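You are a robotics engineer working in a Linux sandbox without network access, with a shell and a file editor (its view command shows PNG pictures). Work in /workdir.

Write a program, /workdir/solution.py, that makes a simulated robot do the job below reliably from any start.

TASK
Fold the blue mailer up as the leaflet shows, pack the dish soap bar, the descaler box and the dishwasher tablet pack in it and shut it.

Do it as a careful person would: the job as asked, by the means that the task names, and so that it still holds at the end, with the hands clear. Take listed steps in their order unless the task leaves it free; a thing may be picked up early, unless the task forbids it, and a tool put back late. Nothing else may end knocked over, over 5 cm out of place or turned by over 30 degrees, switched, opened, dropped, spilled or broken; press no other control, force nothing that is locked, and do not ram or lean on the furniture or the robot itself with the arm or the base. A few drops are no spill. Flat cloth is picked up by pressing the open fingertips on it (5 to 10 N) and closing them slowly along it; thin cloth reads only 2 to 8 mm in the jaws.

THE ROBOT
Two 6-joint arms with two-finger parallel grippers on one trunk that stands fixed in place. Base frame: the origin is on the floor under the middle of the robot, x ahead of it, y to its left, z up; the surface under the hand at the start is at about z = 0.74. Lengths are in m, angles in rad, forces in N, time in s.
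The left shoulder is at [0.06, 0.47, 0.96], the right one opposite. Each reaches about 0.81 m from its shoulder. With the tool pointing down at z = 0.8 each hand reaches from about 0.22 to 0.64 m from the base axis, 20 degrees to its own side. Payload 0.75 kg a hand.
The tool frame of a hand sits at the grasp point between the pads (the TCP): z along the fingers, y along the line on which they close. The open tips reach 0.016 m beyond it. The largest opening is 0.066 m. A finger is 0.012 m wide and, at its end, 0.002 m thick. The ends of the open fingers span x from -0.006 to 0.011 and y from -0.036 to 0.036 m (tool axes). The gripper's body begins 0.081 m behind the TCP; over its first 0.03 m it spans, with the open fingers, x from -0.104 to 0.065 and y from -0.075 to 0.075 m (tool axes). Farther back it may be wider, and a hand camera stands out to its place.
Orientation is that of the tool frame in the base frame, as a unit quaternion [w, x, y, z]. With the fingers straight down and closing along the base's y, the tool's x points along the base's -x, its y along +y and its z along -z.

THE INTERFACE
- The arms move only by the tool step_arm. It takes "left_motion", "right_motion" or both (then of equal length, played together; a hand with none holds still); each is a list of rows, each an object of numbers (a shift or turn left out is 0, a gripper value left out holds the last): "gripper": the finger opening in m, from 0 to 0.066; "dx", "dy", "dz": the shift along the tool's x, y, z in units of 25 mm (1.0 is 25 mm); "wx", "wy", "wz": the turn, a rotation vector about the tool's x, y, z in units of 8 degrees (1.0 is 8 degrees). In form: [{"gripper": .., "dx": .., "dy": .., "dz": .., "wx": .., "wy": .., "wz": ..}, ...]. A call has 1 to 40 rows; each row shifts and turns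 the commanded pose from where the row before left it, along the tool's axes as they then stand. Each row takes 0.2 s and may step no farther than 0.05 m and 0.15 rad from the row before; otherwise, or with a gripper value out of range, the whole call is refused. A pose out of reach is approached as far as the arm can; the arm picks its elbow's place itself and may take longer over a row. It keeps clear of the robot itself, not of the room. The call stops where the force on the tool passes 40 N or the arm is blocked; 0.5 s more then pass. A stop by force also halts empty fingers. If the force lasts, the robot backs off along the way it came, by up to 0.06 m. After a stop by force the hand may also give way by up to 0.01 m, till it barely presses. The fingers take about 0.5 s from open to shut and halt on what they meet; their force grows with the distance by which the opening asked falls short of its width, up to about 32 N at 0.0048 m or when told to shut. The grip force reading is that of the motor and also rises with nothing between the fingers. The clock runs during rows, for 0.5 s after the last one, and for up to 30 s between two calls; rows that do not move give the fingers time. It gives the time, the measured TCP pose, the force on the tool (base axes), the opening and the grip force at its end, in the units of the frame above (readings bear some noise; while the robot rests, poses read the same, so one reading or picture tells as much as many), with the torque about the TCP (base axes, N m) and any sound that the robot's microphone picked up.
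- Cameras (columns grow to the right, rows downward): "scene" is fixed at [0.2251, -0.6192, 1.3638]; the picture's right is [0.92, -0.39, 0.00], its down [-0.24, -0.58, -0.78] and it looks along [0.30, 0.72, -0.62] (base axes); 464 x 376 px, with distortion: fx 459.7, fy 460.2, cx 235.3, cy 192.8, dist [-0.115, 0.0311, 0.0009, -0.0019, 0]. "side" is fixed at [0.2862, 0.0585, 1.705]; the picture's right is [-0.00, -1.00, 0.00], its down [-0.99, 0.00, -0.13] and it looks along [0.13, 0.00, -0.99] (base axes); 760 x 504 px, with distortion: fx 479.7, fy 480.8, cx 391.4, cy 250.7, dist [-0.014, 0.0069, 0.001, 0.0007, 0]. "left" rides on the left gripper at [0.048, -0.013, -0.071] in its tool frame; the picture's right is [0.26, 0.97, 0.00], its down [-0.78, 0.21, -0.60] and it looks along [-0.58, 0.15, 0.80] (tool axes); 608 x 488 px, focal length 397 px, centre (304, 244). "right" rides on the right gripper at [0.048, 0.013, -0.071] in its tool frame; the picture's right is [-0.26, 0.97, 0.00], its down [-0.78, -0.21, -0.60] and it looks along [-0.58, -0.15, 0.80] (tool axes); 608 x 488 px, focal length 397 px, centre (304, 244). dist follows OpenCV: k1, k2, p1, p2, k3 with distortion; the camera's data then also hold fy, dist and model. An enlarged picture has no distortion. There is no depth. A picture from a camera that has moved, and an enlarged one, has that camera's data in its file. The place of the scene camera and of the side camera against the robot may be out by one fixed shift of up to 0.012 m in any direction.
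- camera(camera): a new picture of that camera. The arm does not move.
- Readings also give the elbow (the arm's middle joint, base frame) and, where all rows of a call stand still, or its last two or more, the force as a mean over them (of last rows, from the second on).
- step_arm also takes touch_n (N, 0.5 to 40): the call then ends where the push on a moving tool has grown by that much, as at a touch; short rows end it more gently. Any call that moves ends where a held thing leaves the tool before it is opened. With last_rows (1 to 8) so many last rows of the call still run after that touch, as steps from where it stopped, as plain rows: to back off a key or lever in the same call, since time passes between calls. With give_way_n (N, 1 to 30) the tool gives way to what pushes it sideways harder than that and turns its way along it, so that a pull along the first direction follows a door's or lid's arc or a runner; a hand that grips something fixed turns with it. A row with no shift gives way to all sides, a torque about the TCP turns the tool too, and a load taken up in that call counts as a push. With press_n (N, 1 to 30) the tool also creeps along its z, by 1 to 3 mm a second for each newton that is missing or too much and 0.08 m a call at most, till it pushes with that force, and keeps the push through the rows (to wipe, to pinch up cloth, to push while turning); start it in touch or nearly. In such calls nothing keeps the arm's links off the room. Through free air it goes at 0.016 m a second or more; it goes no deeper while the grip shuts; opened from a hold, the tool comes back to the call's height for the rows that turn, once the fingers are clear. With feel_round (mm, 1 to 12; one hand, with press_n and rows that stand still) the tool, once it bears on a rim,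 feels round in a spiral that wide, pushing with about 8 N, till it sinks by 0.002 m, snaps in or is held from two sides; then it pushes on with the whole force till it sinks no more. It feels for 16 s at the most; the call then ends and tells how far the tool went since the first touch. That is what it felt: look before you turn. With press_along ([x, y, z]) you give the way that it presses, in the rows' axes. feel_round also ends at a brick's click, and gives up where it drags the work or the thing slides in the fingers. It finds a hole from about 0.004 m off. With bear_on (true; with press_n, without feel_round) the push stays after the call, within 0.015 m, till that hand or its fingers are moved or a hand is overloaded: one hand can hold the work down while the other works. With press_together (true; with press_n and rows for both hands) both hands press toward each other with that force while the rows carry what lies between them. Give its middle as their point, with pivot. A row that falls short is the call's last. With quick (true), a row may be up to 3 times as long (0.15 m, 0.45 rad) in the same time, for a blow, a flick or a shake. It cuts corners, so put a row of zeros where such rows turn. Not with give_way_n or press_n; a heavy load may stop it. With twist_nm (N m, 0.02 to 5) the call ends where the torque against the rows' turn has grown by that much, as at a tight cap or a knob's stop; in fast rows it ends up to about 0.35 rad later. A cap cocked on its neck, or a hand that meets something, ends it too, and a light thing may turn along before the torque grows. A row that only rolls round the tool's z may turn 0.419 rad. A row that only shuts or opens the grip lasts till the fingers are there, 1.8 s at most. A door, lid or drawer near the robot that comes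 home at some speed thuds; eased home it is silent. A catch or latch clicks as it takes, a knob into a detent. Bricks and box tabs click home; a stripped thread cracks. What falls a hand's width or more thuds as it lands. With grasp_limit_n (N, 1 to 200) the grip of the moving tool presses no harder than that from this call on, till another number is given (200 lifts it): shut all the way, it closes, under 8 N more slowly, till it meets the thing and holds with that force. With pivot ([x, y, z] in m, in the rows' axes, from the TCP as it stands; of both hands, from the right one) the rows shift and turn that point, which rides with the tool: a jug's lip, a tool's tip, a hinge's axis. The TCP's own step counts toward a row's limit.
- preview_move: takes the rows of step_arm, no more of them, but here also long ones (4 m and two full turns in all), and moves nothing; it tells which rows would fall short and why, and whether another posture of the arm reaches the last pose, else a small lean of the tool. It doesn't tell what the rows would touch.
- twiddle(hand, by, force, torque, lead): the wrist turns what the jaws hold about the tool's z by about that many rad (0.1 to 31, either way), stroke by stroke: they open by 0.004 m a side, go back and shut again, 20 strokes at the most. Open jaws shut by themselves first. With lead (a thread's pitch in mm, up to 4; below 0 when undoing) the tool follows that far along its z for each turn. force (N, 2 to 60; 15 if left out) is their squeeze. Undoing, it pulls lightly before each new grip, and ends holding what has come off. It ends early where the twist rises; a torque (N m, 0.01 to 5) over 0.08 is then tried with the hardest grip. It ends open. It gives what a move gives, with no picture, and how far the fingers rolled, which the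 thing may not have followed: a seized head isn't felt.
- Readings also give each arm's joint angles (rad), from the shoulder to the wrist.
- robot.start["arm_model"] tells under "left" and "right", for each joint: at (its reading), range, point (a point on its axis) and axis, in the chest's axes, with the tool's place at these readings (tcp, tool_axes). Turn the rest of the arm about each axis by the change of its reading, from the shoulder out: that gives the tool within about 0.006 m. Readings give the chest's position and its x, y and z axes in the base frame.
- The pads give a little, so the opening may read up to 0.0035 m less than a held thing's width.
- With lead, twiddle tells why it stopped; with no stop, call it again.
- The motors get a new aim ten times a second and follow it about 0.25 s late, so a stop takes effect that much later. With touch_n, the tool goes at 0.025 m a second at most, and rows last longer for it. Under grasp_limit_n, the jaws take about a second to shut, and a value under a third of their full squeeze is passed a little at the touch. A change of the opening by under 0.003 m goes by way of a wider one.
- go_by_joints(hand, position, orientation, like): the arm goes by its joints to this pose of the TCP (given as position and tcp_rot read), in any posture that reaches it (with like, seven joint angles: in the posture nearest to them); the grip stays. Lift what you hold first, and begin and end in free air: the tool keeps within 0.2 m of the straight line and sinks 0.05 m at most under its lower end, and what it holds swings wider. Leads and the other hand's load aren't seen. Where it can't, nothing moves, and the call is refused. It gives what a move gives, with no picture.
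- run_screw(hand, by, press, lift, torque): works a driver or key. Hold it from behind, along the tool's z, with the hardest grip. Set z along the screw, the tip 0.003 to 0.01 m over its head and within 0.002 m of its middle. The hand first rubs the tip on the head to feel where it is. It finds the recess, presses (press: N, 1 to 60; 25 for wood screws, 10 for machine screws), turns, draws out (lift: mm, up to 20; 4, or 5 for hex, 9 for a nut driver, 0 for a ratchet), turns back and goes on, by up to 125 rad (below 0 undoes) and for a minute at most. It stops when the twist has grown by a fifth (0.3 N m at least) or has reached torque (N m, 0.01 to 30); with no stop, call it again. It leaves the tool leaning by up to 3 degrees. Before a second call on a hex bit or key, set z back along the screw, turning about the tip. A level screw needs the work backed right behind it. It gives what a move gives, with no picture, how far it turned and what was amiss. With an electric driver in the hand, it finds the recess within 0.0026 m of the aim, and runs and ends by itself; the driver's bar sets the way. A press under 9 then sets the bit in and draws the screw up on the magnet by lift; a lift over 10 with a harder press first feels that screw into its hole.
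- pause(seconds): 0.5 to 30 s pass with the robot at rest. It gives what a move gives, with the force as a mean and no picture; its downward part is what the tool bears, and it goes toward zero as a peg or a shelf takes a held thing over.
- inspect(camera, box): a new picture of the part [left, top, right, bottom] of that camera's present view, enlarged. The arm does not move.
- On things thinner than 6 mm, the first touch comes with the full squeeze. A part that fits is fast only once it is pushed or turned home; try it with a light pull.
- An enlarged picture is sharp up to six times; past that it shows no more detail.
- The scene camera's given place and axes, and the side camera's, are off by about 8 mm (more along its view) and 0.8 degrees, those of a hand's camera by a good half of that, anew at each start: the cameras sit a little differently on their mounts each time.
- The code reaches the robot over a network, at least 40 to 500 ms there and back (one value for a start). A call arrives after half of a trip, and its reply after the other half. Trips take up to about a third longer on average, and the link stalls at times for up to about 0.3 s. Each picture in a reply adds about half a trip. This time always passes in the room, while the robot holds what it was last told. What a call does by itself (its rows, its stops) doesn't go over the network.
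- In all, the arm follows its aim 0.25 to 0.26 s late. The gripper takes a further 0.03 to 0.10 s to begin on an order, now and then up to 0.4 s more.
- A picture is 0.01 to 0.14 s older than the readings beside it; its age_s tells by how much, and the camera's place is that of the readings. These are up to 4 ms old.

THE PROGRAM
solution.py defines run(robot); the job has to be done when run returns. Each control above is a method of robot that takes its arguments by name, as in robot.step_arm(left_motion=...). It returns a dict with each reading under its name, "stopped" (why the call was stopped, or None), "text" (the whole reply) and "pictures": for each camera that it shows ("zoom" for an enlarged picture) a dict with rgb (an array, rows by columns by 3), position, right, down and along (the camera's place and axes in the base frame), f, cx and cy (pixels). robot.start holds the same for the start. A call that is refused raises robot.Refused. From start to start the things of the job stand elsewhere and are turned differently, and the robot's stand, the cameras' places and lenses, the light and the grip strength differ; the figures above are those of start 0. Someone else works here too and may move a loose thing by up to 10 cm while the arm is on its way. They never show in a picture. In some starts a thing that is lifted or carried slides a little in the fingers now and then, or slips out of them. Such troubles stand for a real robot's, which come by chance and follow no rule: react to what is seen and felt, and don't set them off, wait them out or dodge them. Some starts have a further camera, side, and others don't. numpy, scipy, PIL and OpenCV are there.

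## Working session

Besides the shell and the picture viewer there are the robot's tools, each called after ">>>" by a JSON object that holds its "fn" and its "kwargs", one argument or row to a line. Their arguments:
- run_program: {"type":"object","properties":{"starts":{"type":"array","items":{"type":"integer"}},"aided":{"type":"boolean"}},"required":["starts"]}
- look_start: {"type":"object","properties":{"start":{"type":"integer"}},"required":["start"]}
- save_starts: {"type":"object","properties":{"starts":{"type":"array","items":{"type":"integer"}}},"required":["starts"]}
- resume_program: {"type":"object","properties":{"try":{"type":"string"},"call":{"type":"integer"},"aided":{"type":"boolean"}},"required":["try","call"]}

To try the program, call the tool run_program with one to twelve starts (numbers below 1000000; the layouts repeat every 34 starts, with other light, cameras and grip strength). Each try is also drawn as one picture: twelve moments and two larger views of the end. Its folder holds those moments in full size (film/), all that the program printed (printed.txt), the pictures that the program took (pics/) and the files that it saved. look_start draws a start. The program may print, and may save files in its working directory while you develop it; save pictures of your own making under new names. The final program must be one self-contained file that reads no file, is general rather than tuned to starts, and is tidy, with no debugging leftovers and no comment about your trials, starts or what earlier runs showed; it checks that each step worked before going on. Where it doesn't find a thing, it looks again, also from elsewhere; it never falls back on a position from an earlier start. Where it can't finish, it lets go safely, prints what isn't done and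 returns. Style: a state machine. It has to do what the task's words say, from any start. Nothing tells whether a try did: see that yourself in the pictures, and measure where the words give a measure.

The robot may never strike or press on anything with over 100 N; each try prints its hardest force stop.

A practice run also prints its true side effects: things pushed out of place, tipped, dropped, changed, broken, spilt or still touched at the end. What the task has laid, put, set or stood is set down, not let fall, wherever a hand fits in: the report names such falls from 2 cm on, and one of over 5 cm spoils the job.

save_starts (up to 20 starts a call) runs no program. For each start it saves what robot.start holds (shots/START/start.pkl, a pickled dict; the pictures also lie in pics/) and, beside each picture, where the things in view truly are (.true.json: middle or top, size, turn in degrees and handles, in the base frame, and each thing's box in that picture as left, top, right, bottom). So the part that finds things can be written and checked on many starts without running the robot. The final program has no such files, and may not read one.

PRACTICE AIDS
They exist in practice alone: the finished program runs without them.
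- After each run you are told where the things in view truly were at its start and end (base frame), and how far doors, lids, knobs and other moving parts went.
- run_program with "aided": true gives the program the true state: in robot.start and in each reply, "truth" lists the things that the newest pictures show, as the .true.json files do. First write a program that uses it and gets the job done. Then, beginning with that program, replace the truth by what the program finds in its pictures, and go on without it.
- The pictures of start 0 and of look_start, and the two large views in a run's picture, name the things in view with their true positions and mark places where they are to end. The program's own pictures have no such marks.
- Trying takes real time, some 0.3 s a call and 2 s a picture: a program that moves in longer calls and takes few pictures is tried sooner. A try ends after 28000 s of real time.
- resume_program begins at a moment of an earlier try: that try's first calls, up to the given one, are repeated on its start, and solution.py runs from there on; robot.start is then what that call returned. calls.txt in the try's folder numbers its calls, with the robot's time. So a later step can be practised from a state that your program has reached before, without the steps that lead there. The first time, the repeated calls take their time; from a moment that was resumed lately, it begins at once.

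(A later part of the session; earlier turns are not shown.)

```bash
cd /workdir; cat dev/x.py
```

```text
np.set_printoptions(precision=1,suppress=True,linewidth=200)
class X(Body):
    dyl=0
    def __init__(s,robot):
        super().__init__(robot)
        s.arm["left"].off=np.radians([-1.0,-0.1,0.1,2.0,0.4,-2.6]); s.arm["right"].off=np.radians([-0.2,0.2,-0.4,0.2,0.7,-4.2])
        s.W=pose(rotv([0,0,YAW22]),[*C22,0.74]); s.cams=pickle.loads(CAMS)
    def tip(s,h,dy=0): return apply(inv(s.W)@s.arm[h].T,TIP+[0,dy/1000,0])*1000
    def snap(s,label,P=(0,0,30),half=130,cam="side",dy=0):
        c=s.cams[cam]; box=boxof(c,apply(s.W,np.array(P)/1000),half/1000); s.pic(cam,box,label); s.say(label,s.log[-1]["truth"],dy)
    def say(s,label,truth=None,dy=0):
        o=[]
        for t in truth or []:
            n=t["name"][12:]
            if t["name"]=="blue mailer": o.insert(0,"M%s y%d t%d"%(np.round(apply(inv(s.W),t["centre"])*1000).astype(int),t["yaw"]+90,t["tilt"]))
            elif "now" in t and abs(t["now"])>=1.5: o.append(n.replace("left ","L").replace("right ","R").replace(" wall","").replace("wall ","").replace("lid wing","wing")+"=%.0f"%t["now"])
        f=lambda v:" ".join("%.0f"%u for u in v)
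        print(label,"L",f(s.tip("left",s.dyl)),"/",f(s.arm["left"].force),"R",f(s.tip("right",dy)),"/",f(s.arm["right"].force),"|"," ".join(sorted(o)))
    def mv(s,step=0.02,grip={},load={},opts={},**p): s.move({h:[s.W@T for T in (v if isinstance(v,list) else [v])] for h,v in p.items()},step,grip=grip,load=load,**opts)
    def sw(s,grip={},**p): s.swing({h:s.W@T for h,T in p.items()},grip=grip)
def grab(b,T,f=8,g=None):
    """put hands down (tool poses by height) and press"""
    b.sw(grip={h:0 if g is None else g for h in T},**{h:t(50) for h,t in T.items()}); b.learn(*T)
    b.mv(**{h:t(9) for h,t in T.items()}); b.settle(*T,n=1); b.mv(step=0.003,**{h:t(2.8) for h,t in T.items()})
    b.mv(load={h:[0,0,-f] for h in T},**{h:t(2.8) for h,t in T.items()})
def release(b,*hands,up=50):
    b.move({h:b.arm[h].aim for h in hands},load={h:[0,0,0] for h in hands}); b.move({h:pose(np.eye(3),[0,0,up/1000])@b.arm[h].aim for h in hands})
DRY=False
def rehome(b):
    if DRY and b.W[0,3]<0.33: b.W=pose(np.eye(3),[0.365,0.025,0.74])
    b.pic("side",boxof(b.cams["side"],b.W[:3,3],0.15),"rehome"); t=[t for t in b.log.pop()["truth"] or [] if t["name"]=="blue mailer"]
    if t: b.W=pose(rotv([0,0,np.radians(t[0]["yaw"]+90)]),[*t[0]["centre"][:2],0.74]); print("home",t[0]["centre"],t[0]["yaw"])
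def lean(k,t): return [0,-k*sd(t),-cd(t)]
def run(robot):
    b=X(robot)
    try: go(b)
    finally: b.save()
class Count:
    def __init__(s,robot,n): s._r=robot; s.n=n; s.start=robot.start; s.Refused=robot.Refused
    def __getattr__(s,k):
        f=getattr(s._r,k)
        def g(*a,**kw): s.n+=1; return f(*a,**kw)
        return g
def freeze(b):
    d={k:v for k,v in b.__dict__.items() if k not in("robot","log","r","arm","cams")}
    return pickle.dumps((b.robot.n,d,{h:{k:v for k,v in a.__dict__.items() if k!="kin"} for h,a in b.arm.items()}))
def run(robot):
    robot=Count(robot,0); st=robot.start
    if STATE: robot.start={**pickle.loads(START0),**{k:v for k,v in st.items() if k!="arm_model"}}
    b=X(robot); marks={}
    if STATE:
        robot.n,d,arms=pickle.loads(STATE); b.__dict__.update(d)
        for h in HANDS: b.arm[h].__dict__.update(arms[h])
    try:
        for f in STEPS[FIRST:]:
            marks[f.__name__]=freeze(b); f(b)
        marks["end"]=freeze(b)
    except RuntimeError as e: print("ERR",e)
    finally:
        b.save(); pickle.dump(marks,open("marks.pkl","wb")); print("marks",{k:pickle.loads(v)[0] for k,v in marks.items()})
HAND={1:"left",-1:"right"}
def side(k,x,u,z,e,g=66,az=0,roll=0,flip=1):
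    """hand of side k, pointing inward at elevation e; the lower fingertip at (x,k*u,z)"""
    d=[sd(az)*cd(e),-k*cd(az)*cd(e),-sd(e)]; R=frame(d,[-flip,0,0])@rotv([0,0,np.radians(k*roll)])
    return tool([x,k*u,z],d,R[:,0],k*flip*g/2)
def span(k,x,u,z,t): return tool([x,k*u,z+5*sd(t)],lean(k,t),[0,k,0])
def go1(b,k,path,load=None,g=None,step=0.02,**kw):
    h=HAND[k]; b.mv(step=step,grip={} if g is None else {h:tuple(v/1000 for v in g) if isinstance(g,tuple) else g/1000},load={} if load is None else {h:load},opts=kw,**{h:path})
def sw1(b,k,T,g=None): h=HAND[k]; b.sw(grip={} if g is None else {h:g/1000},**{h:T}); b.learn(h)
def hold2(b,k,x,u,t,f): grab(b,{HAND[k]:lambda z:span(k,x,u,z,t)},f,0.066)
def look(b,label,k=-1,P=(0,0,40),half=170,g=66,cam="side"):
    b.dyl=g/2 if k==1 else 0; b.snap(label,P,half,cam,dy=-g/2 if k==-1 else 0)
def truth_of(b,name,P):
    b.pic("side",boxof(b.cams["side"],P,0.12)); t=[t for t in b.log.pop()["truth"] or [] if t["name"]==name]
    return t[0] if t else dict(centre=P,yaw=0)
def carry(b,k,name,P,to,yaw):
    t=truth_of(b,name,P); h=HAND[k]; a=t["yaw"]%180+90
    def at(p,a,z): return pose(frame([0,0,-1],[cd(a),sd(a),0]),[p[0],p[1],0.74+z/1000])
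    a=(a+90-180+k*-40+90)%180-90+180+k*40
    b.swing({h:at(t["centre"],a,80)},grip={h:0.066}); b.learn(h); b.move({h:at(t["centre"],a,19)}); b.move({h:b.arm[h].aim},grip={h:0.0})
    b.move({h:[at(t["centre"],a,70),at(to,yaw,70),at(to,yaw,20)]}); b.move({h:b.arm[h].aim},grip={h:0.066}); b.move({h:at(to,yaw,90)})
def pry(b,k,x,hinge,r,peak=38,e=33,N=7,name=""):
    h=HAND[k]; u=hinge+r; tip=lambda:b.tip(h,k*33)*[1,k,1]; go1(b,k,side(k,x,u+8,8,e)); b.settle(h)
    for attempt in range(4):
        go1(b,k,[side(k,x,u+6,4,e),side(k,x,u+4,1,e)],step=0.003); go1(b,k,side(k,x,u+4,1,e),load=[0,0,-3]); p0=tip(); go1(b,k,[side(k,x,u,1,e)]*2,load=[0,-k*N,-3])
        p=tip(); f=b.arm[h].force; at=lambda a:side(k,x,p[1]-r+r*cd(a),0.8+r*sd(a),e)
        go1(b,k,[at(peak*i/5) for i in (1,2,3,4,5)],load=[0,-k*N*0.6*cd(peak),-N*0.6*sd(peak)+1]); p1=tip(); f1=b.arm[h].force; look(b,"pried",k)
        go1(b,k,[side(k,x,u+5,r*sd(peak)*0.8,e),side(k,x,u+12,10,e),side(k,x,u+9,5,e)],load=[0,0,0]); b.pic(h,label="before")
        go1(b,k,side(k,x,u-12,5,e),step=0.005); p2=tip(); print("  down",p0,"push",p,f,"top",p1,f1,"probe",p2,b.arm[h].force); b.pic(h,label="probe")
        if DRY or angle(b,name)>8: return
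        go1(b,k,side(k,x,u+8,8,e))
    raise RuntimeError("no lift")
def holdB(x,t): return lambda z:tool([x,0,z+5*sd(t)],[sd(t),0,-cd(t)],[1,0,0])
def ready(b):
    for k in (1,-1): h=HAND[k]; b.anchor(h,best_joints(b.arm[h],b.W@span(k,0,130,120,20)))
def drag(b):
    at=lambda dx:{HAND[k]:(lambda z,k=k:span(k,dx,130,z,20)) for k in (1,-1)}
    grab(b,at(0),6,0.066); b.mv(step=0.015,**{h:t(2.8) for h,t in at(60).items()}); release(b,*HANDS,up=80); b.mv(**{h:pose(np.eye(3),[0,0.08*k,0.1])@at(60)[h](50) for k,h in HAND.items()}); rehome(b)
def park(b):
    carry(b,-1,"dishwasher tablet pack",[0.476,-0.189,0.748],[0.26,-0.30],180)
def wedge(b,k,s,r,hinge,end,peak,f,e=33,N=5):
    h=HAND[k]; at=lambda a,u:side(k,s*(45.5+r*cd(a)+4*sd(a)),u,0.5+r*sd(a),e); tip=lambda:b.tip(h,k*33)*[1,k,1]
    go1(b,k,[at(4,end-20),at(3,hinge+6)],step=0.007,load=[0,-k*2,0])
    go1(b,k,[at(2,hinge),at(2,hinge-4),at(2,hinge-5)],load=[0,-k*N,0]); look(b,"wedged",k)
    go1(b,k,[at(4,hinge-5),at(6,hinge-6)],load=[0,-k*3,f])
    go1(b,k,[at(a,hinge-6) for a in np.arange(10,peak+1,10)],load=[-s*f*sd(peak),0,f*cd(peak)]); b.take(b.robot.pause(seconds=3)); look(b,"heaved",k)
    go1(b,k,[at(a,hinge-6) for a in np.arange(peak-10,peak/2-15,-10)],load=[0,0,0]); go1(b,k,at(peak/2-14,end+25)); look(b,"off",k)
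def hold3(b,k,T,f,g=66):
    h=HAND[k]; a=b.arm[h]
    if a.load[2]<-1: b.move({h:a.aim},load={h:[0,0,0]}); b.move({h:pose(np.eye(3),[0,0,0.012])@a.aim})
    up=pose(np.eye(3),[0,0,max(0,0.74+0.04-a.aim[2,3])])@a.aim; near=np.linalg.norm(a.aim[:3,3]-(b.W@T(0))[:3,3])<0.06
    if near: b.move({h:[up,b.W@T(25)]},grip={h:g/1000})
    else:
        b.move({h:pose(np.eye(3),[0,0,max(0,0.74+0.11-a.aim[2,3])])@a.aim}); sw1(b,k,T(95),g)
    go1(b,k,T(9)); b.settle(h,n=1); go1(b,k,T(2.8),step=0.003); go1(b,k,T(2.8),load=[0,0,-f])
def hB(k,x,u,t): return lambda z:tool([x,k*u,z+5*sd(t)],[sd(t),0,-cd(t)],[1,0,0])
def hC(k,x,u,t): return lambda z:span(k,x,u,z,t)
def stroke(b,k,s,R,a0,a1,f,e0,g=0,wait=4):
    def at(a,u=None):
        r=np.interp(a,[30,140],R); e=np.interp(a,[90,150],[e0,40 if g==0 else e0]); d=1+5*sd(a)
        return side(k,s*(45.5+r*cd(a)+d*sd(a)),np.interp(a,[40,100],[73,64]) if u is None else u,1.4+r*sd(a)-d*cd(a),e,g)
    go1(b,k,at(a0,150),g=g); go1(b,k,at(a0))
    go1(b,k,[at(a) for a in np.arange(a0+10,91,10)],load=[-s*f,0,0]); look(b,"mid",k,g=g)
    go1(b,k,[at(a) for a in np.linspace(100,a1,5)],load=[-s*f*sd(a1),0,f*cd(a1)]); b.take(b.robot.pause(seconds=wait)); look(b,"peak",k,g=g)
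    go1(b,k,[at(a) for a in np.arange(a1-10,a1*0.55-25,-10)],load=[0,0,0],step=0.03); go1(b,k,at(a1*0.55-20,150)); look(b,"off",k,g=g)
def push_front(b,k,a0,a1,t=8,wait=4):
    h=HAND[k]; r=53
    def at(a,up=0): d=2+4*sd(a); return tool([-(45.5+r*cd(a)+d*sd(a)),0,1.4+r*sd(a)-d*cd(a)+up],[sd(t),0,-cd(t)],[-1,0,0])
    b.move({h:pose(np.eye(3),[0,0,0.08])@b.arm[h].aim}); sw1(b,k,at(a0-25,70),66); go1(b,k,at(a0-25))
    go1(b,k,[at(a) for a in np.arange(a0-15,91,10)],load=[3,0,0]); look(b,"mid",k,g=0)
    go1(b,k,[at(a) for a in np.linspace(100,a1,5)],load=[3*sd(a1),0,3*cd(a1)-1]); b.take(b.robot.pause(seconds=wait)); look(b,"peak",k,g=0)
    go1(b,k,[at(a) for a in np.arange(a1-10,55,-10)],load=[0,0,0],step=0.03); go1(b,k,at(60,70)); look(b,"off",k,g=0)
def angle(b,name,P=(0,0,30)):
    for cam in ("side","scene"):
        b.pic(cam,boxof(b.cams[cam],apply(b.W,np.array(P)/1000),0.15)); T=b.log.pop()["truth"] or []
        t=[t["now"] for t in T if t["name"]=="blue mailer "+name]
        if t: return t[0]
def roll_back(b,k,a0,a1,r=172,wait=4):
    h=HAND[k]
    def at(a,u=52,be=0):
        rad=np.array([cd(a),0,sd(a)]); return tool(np.array([45.5,k*u,1.4])+r*rad,np.array([0,-k*cd(be),0])-sd(be)*rad,rad)
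    b.move({h:pose(np.eye(3),[0,k*0.03,0.09])@b.arm[h].aim}); sw1(b,k,at(a0+4,165),66); go1(b,k,at(a0+2)); go1(b,k,[at(a0+2)]*2,g=0); look(b,"gripped",k,g=0); print(b.arm[h].opening)
    go1(b,k,[at(a) for a in np.linspace(a0+6,90,10)],step=0.03); look(b,"mid",k,g=0)
    go1(b,k,[at(a) for a in np.linspace(96,a1,9)],step=0.03); b.take(b.robot.pause(seconds=wait)); look(b,"peak",k,g=0)
    go1(b,k,[at(a) for a in np.linspace(a1-6,84,10)],step=0.03); go1(b,k,[at(84)]*2,g=66); go1(b,k,at(84,165)); look(b,"off",k,g=0)
def shift(b,k,T,x,y,yaw,f):
    """with the hand holding lightly at T, drag the blank to a new pose and press"""
    h=HAND[k]; W=pose(rotv([0,0,np.radians(yaw)]),[x,y,0.74]); n=int(max(abs(np.degrees(logr(W[:3,:3].T@b.W[:3,:3])[2]))/3,np.linalg.norm(W[:3,3]-b.W[:3,3])/0.015))+1
    b.move({h:[blend(b.W,W,(i+1)/n)@T(2.8) for i in range(n)]}); b.W=W; go1(b,k,T(2.8),load=[0,0,-f])
def err(b,h): a=b.arm[h]; return (b.W[:3,:3].T@(apply(a.T,TIP)-apply(a.aim,TIP)))*1000

def up(b,k,z,dy=0): h=HAND[k]; b.move({h:pose(np.eye(3),[0,k*dy/1000,z/1000])@b.arm[h].aim})
def unload(b,k): h=HAND[k]; b.move({h:b.arm[h].aim},load={h:[0,0,0]})
def front_pinch(k,a,u=35,t=42,r=25,dz=0):
    w=np.array([-cd(a),0,sd(a)]); y=np.array([0,k,0.]); return tool(np.array([-45.55,0,1.4+dz])+r*w+u*y,-cd(t)*w-sd(t)*y,y)
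def ear_sweep(b,k,s,a,end=150,e=45,rw=22,rho=32,wait=3):
    w=np.array([s*cd(a),0,sd(a)]); n=np.array([-s*sd(a),0,cd(a)]); y=np.array([0,k,0.])
    def at(f,dz=0):
        p=np.array([s*45.55,k*79.9,1.4+dz])+rw*w+rho*(cd(f)*y+sd(f)*n)-4*(-sd(f)*y+cd(f)*n)
        return side(k,p[0],k*p[1],p[2],e,0,flip=-s)
    T=at(-25); sw1(b,k,pose(np.eye(3),[0,k*0.05,0.06])@T,0); go1(b,k,T)
    go1(b,k,[at(f) for f in np.linspace(-10,end,14)]); b.take(b.robot.pause(seconds=wait)); look(b,"ear peak",k,g=0)
    go1(b,k,[at(f) for f in np.linspace(end-15,60,7)]); go1(b,k,pose(np.eye(3),[0,k*0.06,0.03])@at(60)); look(b,"ear off",k,g=0)
def jaw(k,u,z,e,g,inner,x=0):
    """hand in the y-z plane, housing to the front; the inner or the outer fingertip at (u,z)"""
    return side(k,x,u,z,e,-g if inner else g,flip=-1)
arc=lambda a,r=116:(83.3+r*cd(a)+2*sd(a),1.4+r*sd(a)-2*cd(a))
over=lambda a,r=50:(81.5-r*sd(a)+2*cd(a),66+r*cd(a)+2*sd(a))
def flap1(b,k,x=0):
    go1(b,k,[jaw(k,*arc(a),33,66,0,x) for a in np.linspace(8,45,6)])
    go1(b,k,[jaw(k,*arc(a),33,66,0,x) for a in np.linspace(52,88,6)])
    go1(b,k,[jaw(k,*over(a),33,66,0,x) for a in np.linspace(10,70,5)])
    go1(b,k,[jaw(k,*over(a),33,66,0,x) for a in np.linspace(55,10,4)]+[jaw(k,*arc(a),33,66,0,x) for a in (80,70,60)]+[jaw(k,190,110,33,66,0,x)],step=0.03); look(b,"off",k)
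def inner(a,r):
    """point on the outer face of the inner wall, rolled over by a, r from its crease"""
    t=np.interp(a,[0,60,120,165,180],[0,48,88,84,72]); return 83.3-6.85*sd(t)-r*sd(a)+2*cd(a),64.4+6.85*cd(t)+r*cd(a)+2*sd(a)
def flap2(b,k,x=0):
    sw1(b,k,jaw(k,172,116,68,66,1,x),66)
    go1(b,k,[jaw(k,*arc(a,121),68,66,1,x) for a in np.linspace(55,88,5)]+[jaw(k,*inner(75*s,53),68+12*s,66,1,x) for s in np.linspace(0,1,7)[1:]])
    go1(b,k,[jaw(k,*inner(75+45*s,54),80+10*s,66,1,x) for s in np.linspace(0,1,7)[1:]]); look(b,"o120",k,g=-66)
def flap3(b,k,x=0):
    h=HAND[k]; P=[inner(a,54) for a in (120,126,132,138,144,150,156,162)]; G=np.linspace(66,30,8)
    go1(b,k,[jaw(k,*p,90,g,1,x) for p,g in zip(P[1:],G[1:])],g=(66,30)); look(b,"g30",k,g=-30)
    for attempt in range(3):
        go1(b,k,[jaw(k,75,12,90,10,1,x)]*2,g=0,load=[0,0,0],grasp_limit_n=200); look(b,"shut",k,g=-10); print(b.arm[h].opening,b.r["right_gripper_force"]); heard=b.r.get("heard")
        for z,f in ((10,8),(7,13)):
            if heard: break
            go1(b,k,[jaw(k,75,z,90,10,1,x)]*2,g=0,load=[0,0,-f],grasp_limit_n=10); heard=b.r.get("heard"); look(b,"push",k,g=-10)
        if heard: break
        go1(b,k,[jaw(k,73,12,90,16,1,x)]*2,g=16,load=[0,0,0])
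    b.move({h:b.arm[h].T},load={h:[0,0,-5]},grip={h:0.0},grasp_limit_n=200)
def turned(T,w,dy=0): R=rotv(np.radians(w)); p=apply(T,TIP+[0,dy/1000,0]); return pose(R,p-R@p)@T
def hD(k,x,u,tx,ty): return lambda z:tool([x,k*u,z+5*sd(ty)],[sd(tx),-k*sd(ty),-cd(tx)*cd(ty)],[0,k,0])
def heave_pose(k,s,a,u,r=50,e=33,roll=0): return turned(side(k,s*(45.5+r*cd(a)+4*sd(a)),u,0.5+r*sd(a),e),[0,-s*roll*a,0],k*33)
def ear_pose(k,s,a,f,e,rw,rho=32,az=0,flip=-1,off=4):
    w=np.array([s*cd(a),0,sd(a)]); n=np.array([-s*sd(a),0,cd(a)]); y=np.array([0,k,0.])
    p=np.array([s*45.55,k*79.9,1.4])+rw*w+rho*(cd(f)*y+sd(f)*n)-off*(-sd(f)*y+cd(f)*n)
    return side(k,p[0],k*p[1],p[2],e,0,az=az,flip=flip)
def jawflip(k,u,z,e,g,inner,x=0,flip=-1): return side(k,x,u,z,e,-g if inner else g,flip=flip)
def aimed(k,tip,e,az,flip,roll=0,dy=0):
    d=np.array([sd(az)*cd(e),-k*cd(az)*cd(e),-sd(e)]); R=frame(d,-flip*np.array([cd(az),k*sd(az),0]))@rotv([0,0,np.radians(k*roll)]); return tool(tip,d,R[:,0],dy)
def off(x=0,y=0,z=0): return pose(np.eye(3),np.array([x,y,z])/1000)
```

```bash
cd /workdir; cat dev/e25.py; echo ------; cat dev/e26.py; echo -----; cat dev/e32.py
```

```text
exec_=0
def front1(b):
    sw1(b,-1,side(-1,-72,135,60,33),66); hold3(b,1,hC(1,6,5,28),19,52); rehome(b); pry(b,-1,-72,79.9,41,name="right front ear"); wedge(b,-1,-1,50,79.9,121,80,3)
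def back1(b):
    go1(b,-1,[side(-1,-90,160,40,33),side(-1,72,140,30,33)]); rehome(b); pry(b,-1,72,79.9,41,name="right back ear"); wedge(b,-1,1,50,79.9,121,62,3)
def behind(a,r=155,u=52,e=None):
    e=np.interp(a,[15,50,100,150],[35,18,18,28]) if e is None else e; d=np.interp(a,[20,90,150],[14,9,5])
    return side(-1,45.5+r*cd(a)+d*sd(a),u,1.4+r*sd(a)-d*cd(a),e,0)
def back2(b):
    hold3(b,1,hC(1,0,138,38),20); rehome(b)
    sw1(b,-1,behind(25,u=165),0); go1(b,-1,[behind(15,u=160),behind(15)])
    go1(b,-1,[behind(a) for a in (25,35,45,55,65,75,85,95,105,115,125,130)],step=0.03); look(b,"a130",g=0); rehome(b)
def press(b,s,at,name,end=157):
    n=lambda a,f:[0,0,-f]
    go1(b,-1,at(138),load=n(138,4)); go1(b,-1,[at(a) for a in np.linspace(141,end,6)],load=n(end,19)); b.take(b.robot.pause(seconds=1)); look(b,"press",g=0); print(angle(b,name))
    if not DRY and (angle(b,name) or 0)<end-3: go1(b,-1,at(end+2),load=n(end,23)); look(b,"press",g=0); print(angle(b,name))
    b.take(b.robot.pause(seconds=2)); print(angle(b,name))
def back3(b):
    at=lambda a:behind(a,53,35,np.interp(a,[134,155],[42,66]))
    go1(b,-1,[behind(130+4*s,155-102*s,52-17*s,24+18*s) for s in np.linspace(0,1,9)[1:]]); look(b,"slid",g=0); press(b,1,at,"back wall")
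    go1(b,-1,[at(145)],load=[0,0,0]); go1(b,-1,[at(a) for a in (135,120,110,100,90)]+[behind(80,56,40,42),behind(55,66,45,42),behind(55,66,160,42)],step=0.02); look(b,"off",g=0)
    b.ang={"back":90,"lid":3}; b.avoid=["lid","tuck","left wing","right wing"]
def front2(b):
    k=-1;h="right"; rehome(b)
    def at(a,up=0,r=54): d=2+4*sd(a); t=np.interp(a,[50,150],[2,24]); return tool([-(45.5+r*cd(a)+d*sd(a)),22,1.4+r*sd(a)-d*cd(a)+up],[sd(t),0,-cd(t)],[1,0,0])
    go1(b,-1,side(-1,-40,170,120,42,0)); sw1(b,k,at(25,90),0); go1(b,k,at(25))
    go1(b,k,[at(a) for a in np.arange(35,136,10)],load=[2,0,0]); look(b,"135",k,g=0); press(b,-1,at,"front wall",153)
    go1(b,k,at(143),load=[0,0,0]); go1(b,k,[at(a) for a in np.arange(135,65,-10)]+[at(65,70)],step=0.03); look(b,"off",k,g=0)
    unload(b,1); up(b,1,70)
def jaw(k,u,z,e,g,inner,x=0,lean=13):
    x=x-6; T=side(k,x,u,z,e,-g if inner else g,flip=-1); p=np.array([x,k*u,z])/1000; R=rotv(T[:3,1]*np.radians(lean)); return pose(R,p-R@p)@T
def tipped(k,a):
    R=rotv([np.radians(k*a),0,0]); p=np.array([0,-k*(0.217 if k<0 else 0.0847),0]); return pose(R,p-R@p)
def hp(k,r=None,u=None): return front_pinch(k,87,r=r or (32 if k>0 else 45),u=u or (42 if k>0 else 33),t=42)
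def carry_box(b,k):
    h=HAND[k]; W=pose(np.eye(3),[0.365,0.02,0.74]); D=inv(W)@b.W
    if np.linalg.norm(D[:2,3])<0.015 and abs(D[1,0])<0.06: return
    grip=inv(b.W)@b.arm[h].aim; lift=pose(np.eye(3),[0,0,0.004])
    b.move({h:lift@b.W@grip},load={h:[0,0,0]}); b.move({h:lift@W@grip},step=0.008); b.W=W; go1(b,k,grip,load=[0,0,-12]); rehome(b)
def pinch(b,k):
    h=HAND[k]; rehome(b); sw1(b,k,hp(k,105,95),50); go1(b,k,[hp(k,85,70),hp(k)]); b.settle(h,n=1); go1(b,k,[hp(k)]*2,g=0); go1(b,k,hp(k),load=[0,0,-12]); look(b,"pinched",g=0); rehome(b); carry_box(b,k)
def slant(k,tip,e,lean,flip,roll=0):
    d=cd(lean)*np.array([0,-k*cd(e),-sd(e)])+[sd(lean),0,0]; R=frame(d,[-flip,0,0])@rotv([0,0,np.radians(k*roll)]); return tool(tip,d,R[:,0])
def earpt(k,s,a,f,rw,rho=30,off=4):
    w=np.array([s*cd(a),0,sd(a)]); n=np.array([-s*sd(a),0,cd(a)]); y=np.array([0,k,0.])
    return np.array([s*45.55,k*79.9,1.4])+rw*w+rho*(cd(f)*y+sd(f)*n)-off*(-sd(f)*y+cd(f)*n)
def sweep(b,k,s,a,e,az,roll,f0=-45,end=142):
    at=lambda f:aimed(k,earpt(k,s,a,f,np.interp(f,[0,90],[11,28]) if s>0 else 24,32),np.interp(f,[0,90],[38,e]),np.interp(f,[-30,70],az),1,roll)
    if s<0: up(b,k,40); sw1(b,k,off(-10,k*90,100)@at(f0),0)
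    go1(b,k,[off(s*26,k*55,30)@at(f0),off(s*26,k*20)@at(f0),off(s*24)@at(f0),at(f0)]); look(b,"ear start",k,g=0)
    go1(b,k,[at(f) for f in np.linspace(f0+10,end,14)]); b.take(b.robot.pause(seconds=1)); look(b,"ear peak",k,g=0)
    go1(b,k,[at(f) for f in np.linspace(end-15,60,7)]+[off(0,k*60,30)@at(60)]); look(b,"ear off",k,g=0)
    if not DRY and (angle(b,HAND[k]+(" back ear" if s>0 else " front ear")) or 70)<50: raise RuntimeError("ear")
def ears(b,k): sweep(b,k,-1,87,35,(8,10),0); sweep(b,k,1,85,31,(-12,10),20)
def fork(b,k):
    h,o=HAND[k],HAND[-k]; A=12 if k<0 else 20; rehome(b); grip=inv(b.W)@b.arm[o].aim
    def under(a,tilt,out=0,dz=0): u,z=arc(a,np.interp(a,[15,55],[98,114])); p=apply(tipped(k,tilt),[0,k*(u+out)/1000,(z+dz)/1000])*1000; return jaw(k,k*p[1],p[2],33,66,0)
    up(b,k,50,30); sw1(b,k,under(0,A,75,25),66); go1(b,-k,[tipped(k,a)@grip for a in np.linspace(0,A,5)[1:]],load=[0,0,-1]); look(b,"tilted",g=0)
    go1(b,k,[under(0,A,58,-32),under(0,A,0,-32)]); look(b,"fork",k); S=np.linspace(0,1,9)[1:]
    b.mv(step=0.1,load={o:[0,0,-12]},**{o:[tipped(k,A*(1-s))@grip for s in S],h:[under(-16+71*s,A*(1-s)) for s in S]}); look(b,"down",k)
def roll1(b,k):
    x=0
    go1(b,k,[jaw(k,*arc(a),33,66,0,x) for a in np.linspace(60,88,5)]); look(b,"88",k)
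    go1(b,k,[jaw(k,*over(a),33,66,0,x) for a in np.linspace(10,70,5)]); look(b,"o70",k)
    go1(b,k,[jaw(k,*over(a),33,66,0,x) for a in np.linspace(55,10,4)]+[jaw(k,*arc(a),33,66,0,x) for a in (80,70,60)]+[jaw(k,190,110,33,66,0,x),jaw(k,200,130,33,66,0,x)],step=0.03); look(b,"off",k); rehome(b)
def roll2(b,k):
    flap2(b,k); flap3(b,k); go1(b,k,[jaw(k,75,20,90,10,1)]*2,g=45,load=[0,0,0]); go1(b,k,[jaw(k,78,100,90,10,1,-10),jaw(k,150,130,80,10,1,-25)]); look(b,"latched")
    go1(b,-k,[hp(-k)]*2,g=50,load=[0,0,0]); go1(b,-k,[hp(-k,85,70),hp(-k,120,130)]); look(b,"let go",g=0)
def pinchL(b):
    look(b,"begin"); b.ang={"back":88,"lid":3,"front":87}; b.avoid=["lid","tuck","left wing","right wing"]; go1(b,-1,pose(np.eye(3),[0,-0.15,0])@inv(b.W)@b.arm["right"].aim); pinch(b,1)
def earsR(b): ears(b,-1)
def forkR(b): fork(b,-1)
def roll1R(b):
    roll1(b,-1); at=lambda x,u:aimed(-1,[x,-u,160],25,0,-1,15,33)
    go1(b,-1,[at(0,140),at(105,135),at(105,52)],step=0.03); go1(b,-1,at(24,52),step=0.01); look(b,"nudge"); go1(b,-1,[at(75,52),at(75,140),jaw(-1,200,130,33,66,0)],step=0.03); look(b,"nudged")
def roll2R(b): roll2(b,-1)
def pinchR(b):
    b.ang.update({"right outer":90,"right top":90,"right inner":90}); b.avoid+=["right top"]; pinch(b,-1)
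def earsL(b): ears(b,1)
def forkL(b): fork(b,1)
def roll1L(b): roll1(b,1)
def roll2L(b): roll2(b,1); look(b,"end",cam="scene",half=150)
def begin(b): go1(b,1,inv(b.W)@b.arm['left'].aim,load=[0,0,-12]); carry_box(b,1)
STEPS=[front1,back1,back2,back3,front2,pinchL,begin,earsR,forkR,roll1R,roll2R,pinchR,earsL,forkL,roll1L,roll2L]

def onflap(o,t,i,r):
    a=o+t+i; return 83.3+63*cd(o)+6.85*cd(o+t)+r*cd(a)+2*sd(a),1.4+63*sd(o)+6.85*sd(o+t)+r*sd(a)-2*cd(a)
def flap2(b,k,x=0):
    sw1(b,k,jaw(k,175,105,68,66,1,x),66)
    go1(b,k,[jaw(k,*onflap(*c),e,66,1,x) for *c,e in ((36,25,5,46,68),(50,28,8,45,68),(65,32,11,44,68),(80,35,13,44,68),(93,36,13,44,68),(93,50,14,44,69),(92,64,14,44,71))]); look(b,"o78",k,g=-66)
    go1(b,k,[jaw(k,*onflap(*c),e,66,1,x) for *c,e in ((92,78,14,44,74),(91,92,14,46,78),(90,95,18,49,81),(90,95,25,53,84))]); look(b,"o120",k,g=-66)
def flap3(b,k,x=0):
    h=HAND[k]; P=[inner(a,54) for a in (120,126,132,138,144,150,156,162)]; G=np.linspace(66,30,8); E=np.linspace(84,90,8)
    go1(b,k,[jaw(k,*p,e,g,1,x) for p,g,e in zip(P[1:],G[1:],E[1:])],g=(66,30)); look(b,"g30",k,g=-30)
    for attempt in range(2):
        go1(b,k,[jaw(k,75,12,90,10,1,x)]*2,g=0,load=[0,0,0],grasp_limit_n=200); look(b,"shut",k,g=-10); print(b.arm[h].opening); heard=b.r.get("heard")
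        for z,f in ((10,8),(7,13)):
            if heard: break
            go1(b,k,[jaw(k,75,z,90,10,1,x)]*2,g=0,load=[0,0,-f],grasp_limit_n=10); heard=b.r.get("heard"); look(b,"push",k,g=-10)
        if heard or DRY: break
        go1(b,k,[jaw(k,73,12,90,16,1,x)]*2,g=16,load=[0,0,0])
    else: raise RuntimeError("no click")
    b.move({h:b.arm[h].T},load={h:[0,0,-5]},grip={h:0.0},grasp_limit_n=200)
------
def lidpt(bk,l,s,d=0):
    A=bk+l; return np.array([45.55+62.9*cd(bk)+s*cd(A)-d*sd(A),0,1.4+62.9*sd(bk)+s*sd(A)+d*cd(A)])
def drop(y,z,lean=14,back=0,x=4): return tool([x-back*sd(lean),y,z+5+back*cd(lean)],[sd(lean),0,-cd(lean)],[1,0,0])
def rim(k,z=0,t=42): return tool([-12,k*81,65.8+z+5*sd(t)],lean(k,t),[0,k,0])
def wingpose(k,f,rho=42):
    g=np.clip(cd(f)*1.5,-1,1)*np.clip(f/15,0,1); p=lidpt(84+3*g,1+3*g,50,rho*sd(f)-6*cd(f))+[0,k*(72.3+rho*cd(f)+3*sd(f)),0]
    return aimed(k,p,20,np.interp(f,[0,120],[-10,16]),-1,10)
def tuckpose(bk,l,t,u=53,r=15,be=15,sgn=1):
    A=bk+l+t; rad=np.array([cd(A),0,sd(A)]); return tool(lidpt(bk,l,87.6)+r*rad+[0,-u,0],np.array([0,cd(be),0])+sd(be)*rad,sgn*rad)
def toppose(bk,l,dz=0,s=68,y=20): return tool(lidpt(bk,l,s,-2.5)+[0,y,dz],lean(1,30),[0,1,0])
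def pack(b,k,name,P,width,y,z):
    h=HAND[k]; a=b.arm[h]; t=truth_of(b,name,P); rehome(b); best=None
    qd=best_joints(a,b.W@drop(y,z,back=100))
    for turn in (0,180):
        I=pose(rotv([0,0,np.radians(t["yaw"]+turn)]),[*t["centre"][:2],0.74])
        try: q=best_joints(a,I@drop(0,0,x=0,back=110)); best_joints(a,I@drop(0,0,x=0))
        except RuntimeError as e: print(e); continue
        c=abs(q[5]-qd[5])-2*min(q[4],0.5)+10*(apply(I@drop(0,0,x=0),[-0.104,0,-0.11])[0]<0.2)
        if best is None or c<best[0]: best=c,q,I
    _,q,I=best; b.run({h:[q]},grip={h:0.066}); b.learn(h); b.move({h:I@drop(0,0,x=0,back=25)}); b.settle(h,n=1); b.move({h:I@drop(0,0,x=0)}); b.move({h:a.aim},grip={h:0.0}); print("width",a.opening)
    b.move({h:off(z=120)@a.aim}); b.run({h:[best_joints(a,b.W@off(-15,k*220,20)@drop(y,z,back=100)),qd]}); b.learn(h); go1(b,k,drop(y,z,back=70)); b.settle(h,n=1); look(b,"over",k,g=0); go1(b,k,drop(y,z+3),step=0.01); look(b,"down",k,g=0)
    go1(b,k,[drop(y,z+3)]*2,g=width+7); go1(b,k,drop(y,z,back=100)); sw1(b,k,off(0,k*190,60)@drop(y,z,back=60),66); look(b,"packed",k,g=0); print(truth_of(b,name,b.W[:3,3]))
def pack1(b):
    b.ang.update({"back":84,"lid":1,"front":86,"left outer":90,"left top":83,"left inner":97}); b.avoid+=["left top","front"]
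    up(b,1,50,30); up(b,-1,60,60); pack(b,1,"descaler box",[0.518,0.183,0.748],40,24,2.8)
def pack2(b): pack(b,-1,"dishwasher tablet pack",[0.258,-0.302,0.748],42,-23,2.8)
def pack3(b): pack(b,1,"dish soap bar",[0.287,0.337,0.748],46,0,19.8)
def holdrim(b,k):
    h=HAND[k]; sw1(b,k,off(-15,k*70,40)@rim(k),66); go1(b,k,rim(k,10)); b.settle(h,n=1); go1(b,k,rim(k),step=0.004); go1(b,k,rim(k),load=[0,0,-16])
def wing(b,k):
    rehome(b); holdrim(b,-k); at=lambda f:wingpose(k,f)
    sw1(b,k,off(20,k*60)@at(-20),0); go1(b,k,at(-20)); look(b,"w0",k,g=0); go1(b,k,[at(f) for f in np.linspace(-5,90,8)]); look(b,"w90",k,g=0)
    go1(b,k,[at(f) for f in np.linspace(102,168,7)]); b.take(b.robot.pause(seconds=2)); look(b,"w168",k,g=0); print(angle(b,HAND[k]+" lid wing"))
    go1(b,k,[at(f) for f in np.linspace(155,70,7)]+[off(0,k*80)@at(70)]); look(b,"w off",k,g=0); print(angle(b,HAND[k]+" lid wing"))
def wingL(b): wing(b,1); b.ang["left wing"]=90; unload(b,-1); go1(b,-1,[rim(-1,15),off(-15,-90,40)@rim(-1)])
def wingR(b): wing(b,-1); b.ang["right wing"]=90
def tuck(b):
    rehome(b); b.avoid=["front","right top","right wing","left wing"]
    sw1(b,-1,tuckpose(84,1,0,150),50); go1(b,-1,tuckpose(84,1,0)); b.settle("right",n=1); go1(b,-1,[tuckpose(84,1,0)]*2,g=0); look(b,"tuck held",g=0)
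    go1(b,-1,[tuckpose(84,1,t) for t in np.linspace(10,105,11)]); look(b,"t105",g=0)
    for c in ((82,25,105),(82,45,105),(82,65,102),(83,75,96)): go1(b,-1,tuckpose(*c),step=0.008); look(b,str(c),g=0,half=120); look(b,str(c),g=0,half=120,cam="scene")
STEPS=[pack1,pack2,pack3,wingL,wingR,tuck]
-----
def on(name,**a): return off(z=1.4)@panel_poses({k.replace("_"," "):v for k,v in a.items()})[name]
def corner(k,t=0,out=0,back=89,lid=0,lam=76,sg=1):
    d=np.array([-cd(lam),-k*sd(lam),0]); return on("tuck",back=back,lid=lid,tuck=t)@tool(np.array([196+28,k*36,0])-out*d,d,sg*np.array([sd(lam),-k*cd(lam),0]))
def wingpose(k,f,rho=38):
    g=np.clip(f/15,0,1); p=np.array([46.6-rho*sd(f)+(6-9*g)*cd(f),k*(72.3+rho*cd(f)+(3-4*g)*sd(f)),114])
    return aimed(k,p,15,np.interp(f,[0,120],[-10,16]),-1,10)
def holdlid(b,k):
    h=HAND[k]; rehome(b); sw1(b,k,corner(k,out=100,back=87),66); go1(b,k,corner(k,back=87)); go1(b,k,[corner(k,back=87)]*2,g=0); go1(b,k,corner(k),load=[0,0,-7]); look(b,"lid held",g=0); print(b.arm[h].opening); rehome(b)
def letlid(b,k,t=0): go1(b,k,[corner(k,t)]*2,g=24 if t else 50,load=[0,0,0]); go1(b,k,corner(k,t,out=100))
def wing(b,k):
    at=lambda f:wingpose(k,f)
    sw1(b,k,off(20,k*60)@at(-20),0); go1(b,k,at(-20)); go1(b,k,[at(f) for f in np.linspace(-5,45,4)]); look(b,"w45",k,g=0); go1(b,k,[at(f) for f in np.linspace(60,105,4)]); look(b,"w105",k,g=0)
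    go1(b,k,[at(f) for f in np.linspace(117,170,5)]); b.take(b.robot.pause(seconds=3)); look(b,"w170",k,g=0); print(angle(b,HAND[k]+" lid wing"))
    go1(b,k,[at(f) for f in np.linspace(155,70,7)]+[off(0,k*80)@at(70)]); look(b,"w off",k,g=0); print(angle(b,HAND[k]+" lid wing"))
def wingL(b): b.avoid=["lid","left wing","right wing","left top","right top"]; b.ang.update(back=89,lid=0); holdlid(b,-1); wing(b,1); b.ang["left wing"]=90; letlid(b,-1); go1(b,-1,off(0,-100,0)@corner(-1,out=100))
def wingR(b): holdlid(b,1); wing(b,-1); b.ang["right wing"]=90

def fingers(B,g,pitch=0,up=0,y=0,ln=16):
    """open hand from above; B is where the rear fingertip is (x,z)"""
    c=np.array([cd(pitch),0,sd(pitch)]); d=rotv([0,-np.radians(pitch),0])@lean(-1,ln)
    return tool(np.array([B[0],y,B[1]])-g/2*c-(up+5*sd(ln))*d,d,[0,-1,0])
def onlid(l,s,back=90): return (apply(on("lid",back=back,lid=l),[(108.4+s)/1000,0,-0.0014])*1000)[::2]
def rim(k,z=0,t=58): return tool([-13,k*(80-5*cd(t)),66+z+5*sd(t)],lean(k,t),[0,k,0])
def tuck(b):
    go1(b,-1,off(-20,-120,30)@wingpose(-1,70))
    go1(b,1,[corner(1,t) for t in np.linspace(8,82,10)]); look(b,"t82",g=0); b.ang.update(tuck=82,lid=2); b.avoid=["left top","right top","front","lid","left wing","right wing"]; rehome(b)
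    sw1(b,-1,fingers((58,172),66,y=-120,ln=30),66); go1(b,-1,[fingers((58,172),66,y=-8),fingers((58,159),66,y=-8)]); look(b,"R on",g=0,half=120)
    go1(b,1,[corner(1,82)]*2,g=16,load=[0,0,0]); go1(b,1,corner(1,82,out=110)); look(b,"L off",g=0,half=120); rehome(b)
def push(b):
    sw1(b,1,off(0,60,25)@rim(1),40); go1(b,1,rim(1,8)); b.settle("left",n=1); go1(b,1,rim(1),step=0.004); go1(b,1,rim(1),load=[0,0,-14]); look(b,"rim",g=0,half=120)
    b.avoid=["left top","right top","front"]
    go1(b,-1,[fingers((58,146),66,y=-8),fingers((55,137),58,y=-8)],g=(66,58),step=0.005,load=[0,0,-3]); look(b,"p1",g=0,half=120)
    go1(b,-1,astride(14,108,42,12,84),g=(58,43),step=0.004); look(b,"p2",g=0,half=120)
def astride(al,t,r,pitch,back=85,g=43):
    F=apply(on("tuck",back=back,lid=al+90-back,tuck=t),np.array([196+r,0,-1.4])/1000)[::2]*1000; return fingers(F+g*np.array([cd(pitch),sd(pitch)]),g,pitch,y=-8)
def lead(b):
    for c in ((30,107,41,22),(45,107,39,28),(57,107,36,31),(69,104,32,33)): go1(b,-1,astride(*c),step=0.005); look(b,str(c),g=0,half=120); 
def shut(b):
    B=onlid(75,56,85); go1(b,-1,fingers(B,47,10,y=-8),g=47); look(b,'unpitched',g=0,half=120); go1(b,-1,fingers(B,66,0,y=-8),g=(47,66),step=0.003); look(b,"open",g=0,half=120)
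    go1(b,-1,[fingers(onlid(l,58,bk),66,y=-8) for l,bk in ((79,86),(83,87),(87,88),(89,89),(90,90))],load=[0,0,-12]); b.take(b.robot.pause(seconds=3)); look(b,"pressed",g=0,half=120); print(angle(b,"lid"),angle(b,"back wall"))
    go1(b,-1,fingers(onlid(90,58),66,y=-8,up=2),load=[0,0,0]); go1(b,-1,[fingers(onlid(90,58),66,y=-8,up=25),fingers(onlid(90,58),66,y=-120,up=70)],step=0.005); look(b,"free",g=0,half=120)
    unload(b,1); go1(b,1,[rim(1,10),off(0,80,50)@rim(1)]); b.take(b.robot.pause(seconds=10)); look(b,"free",g=0,half=120,cam="scene"); print(angle(b,"lid"))
STEPS=[tuck,push,lead,shut]
```

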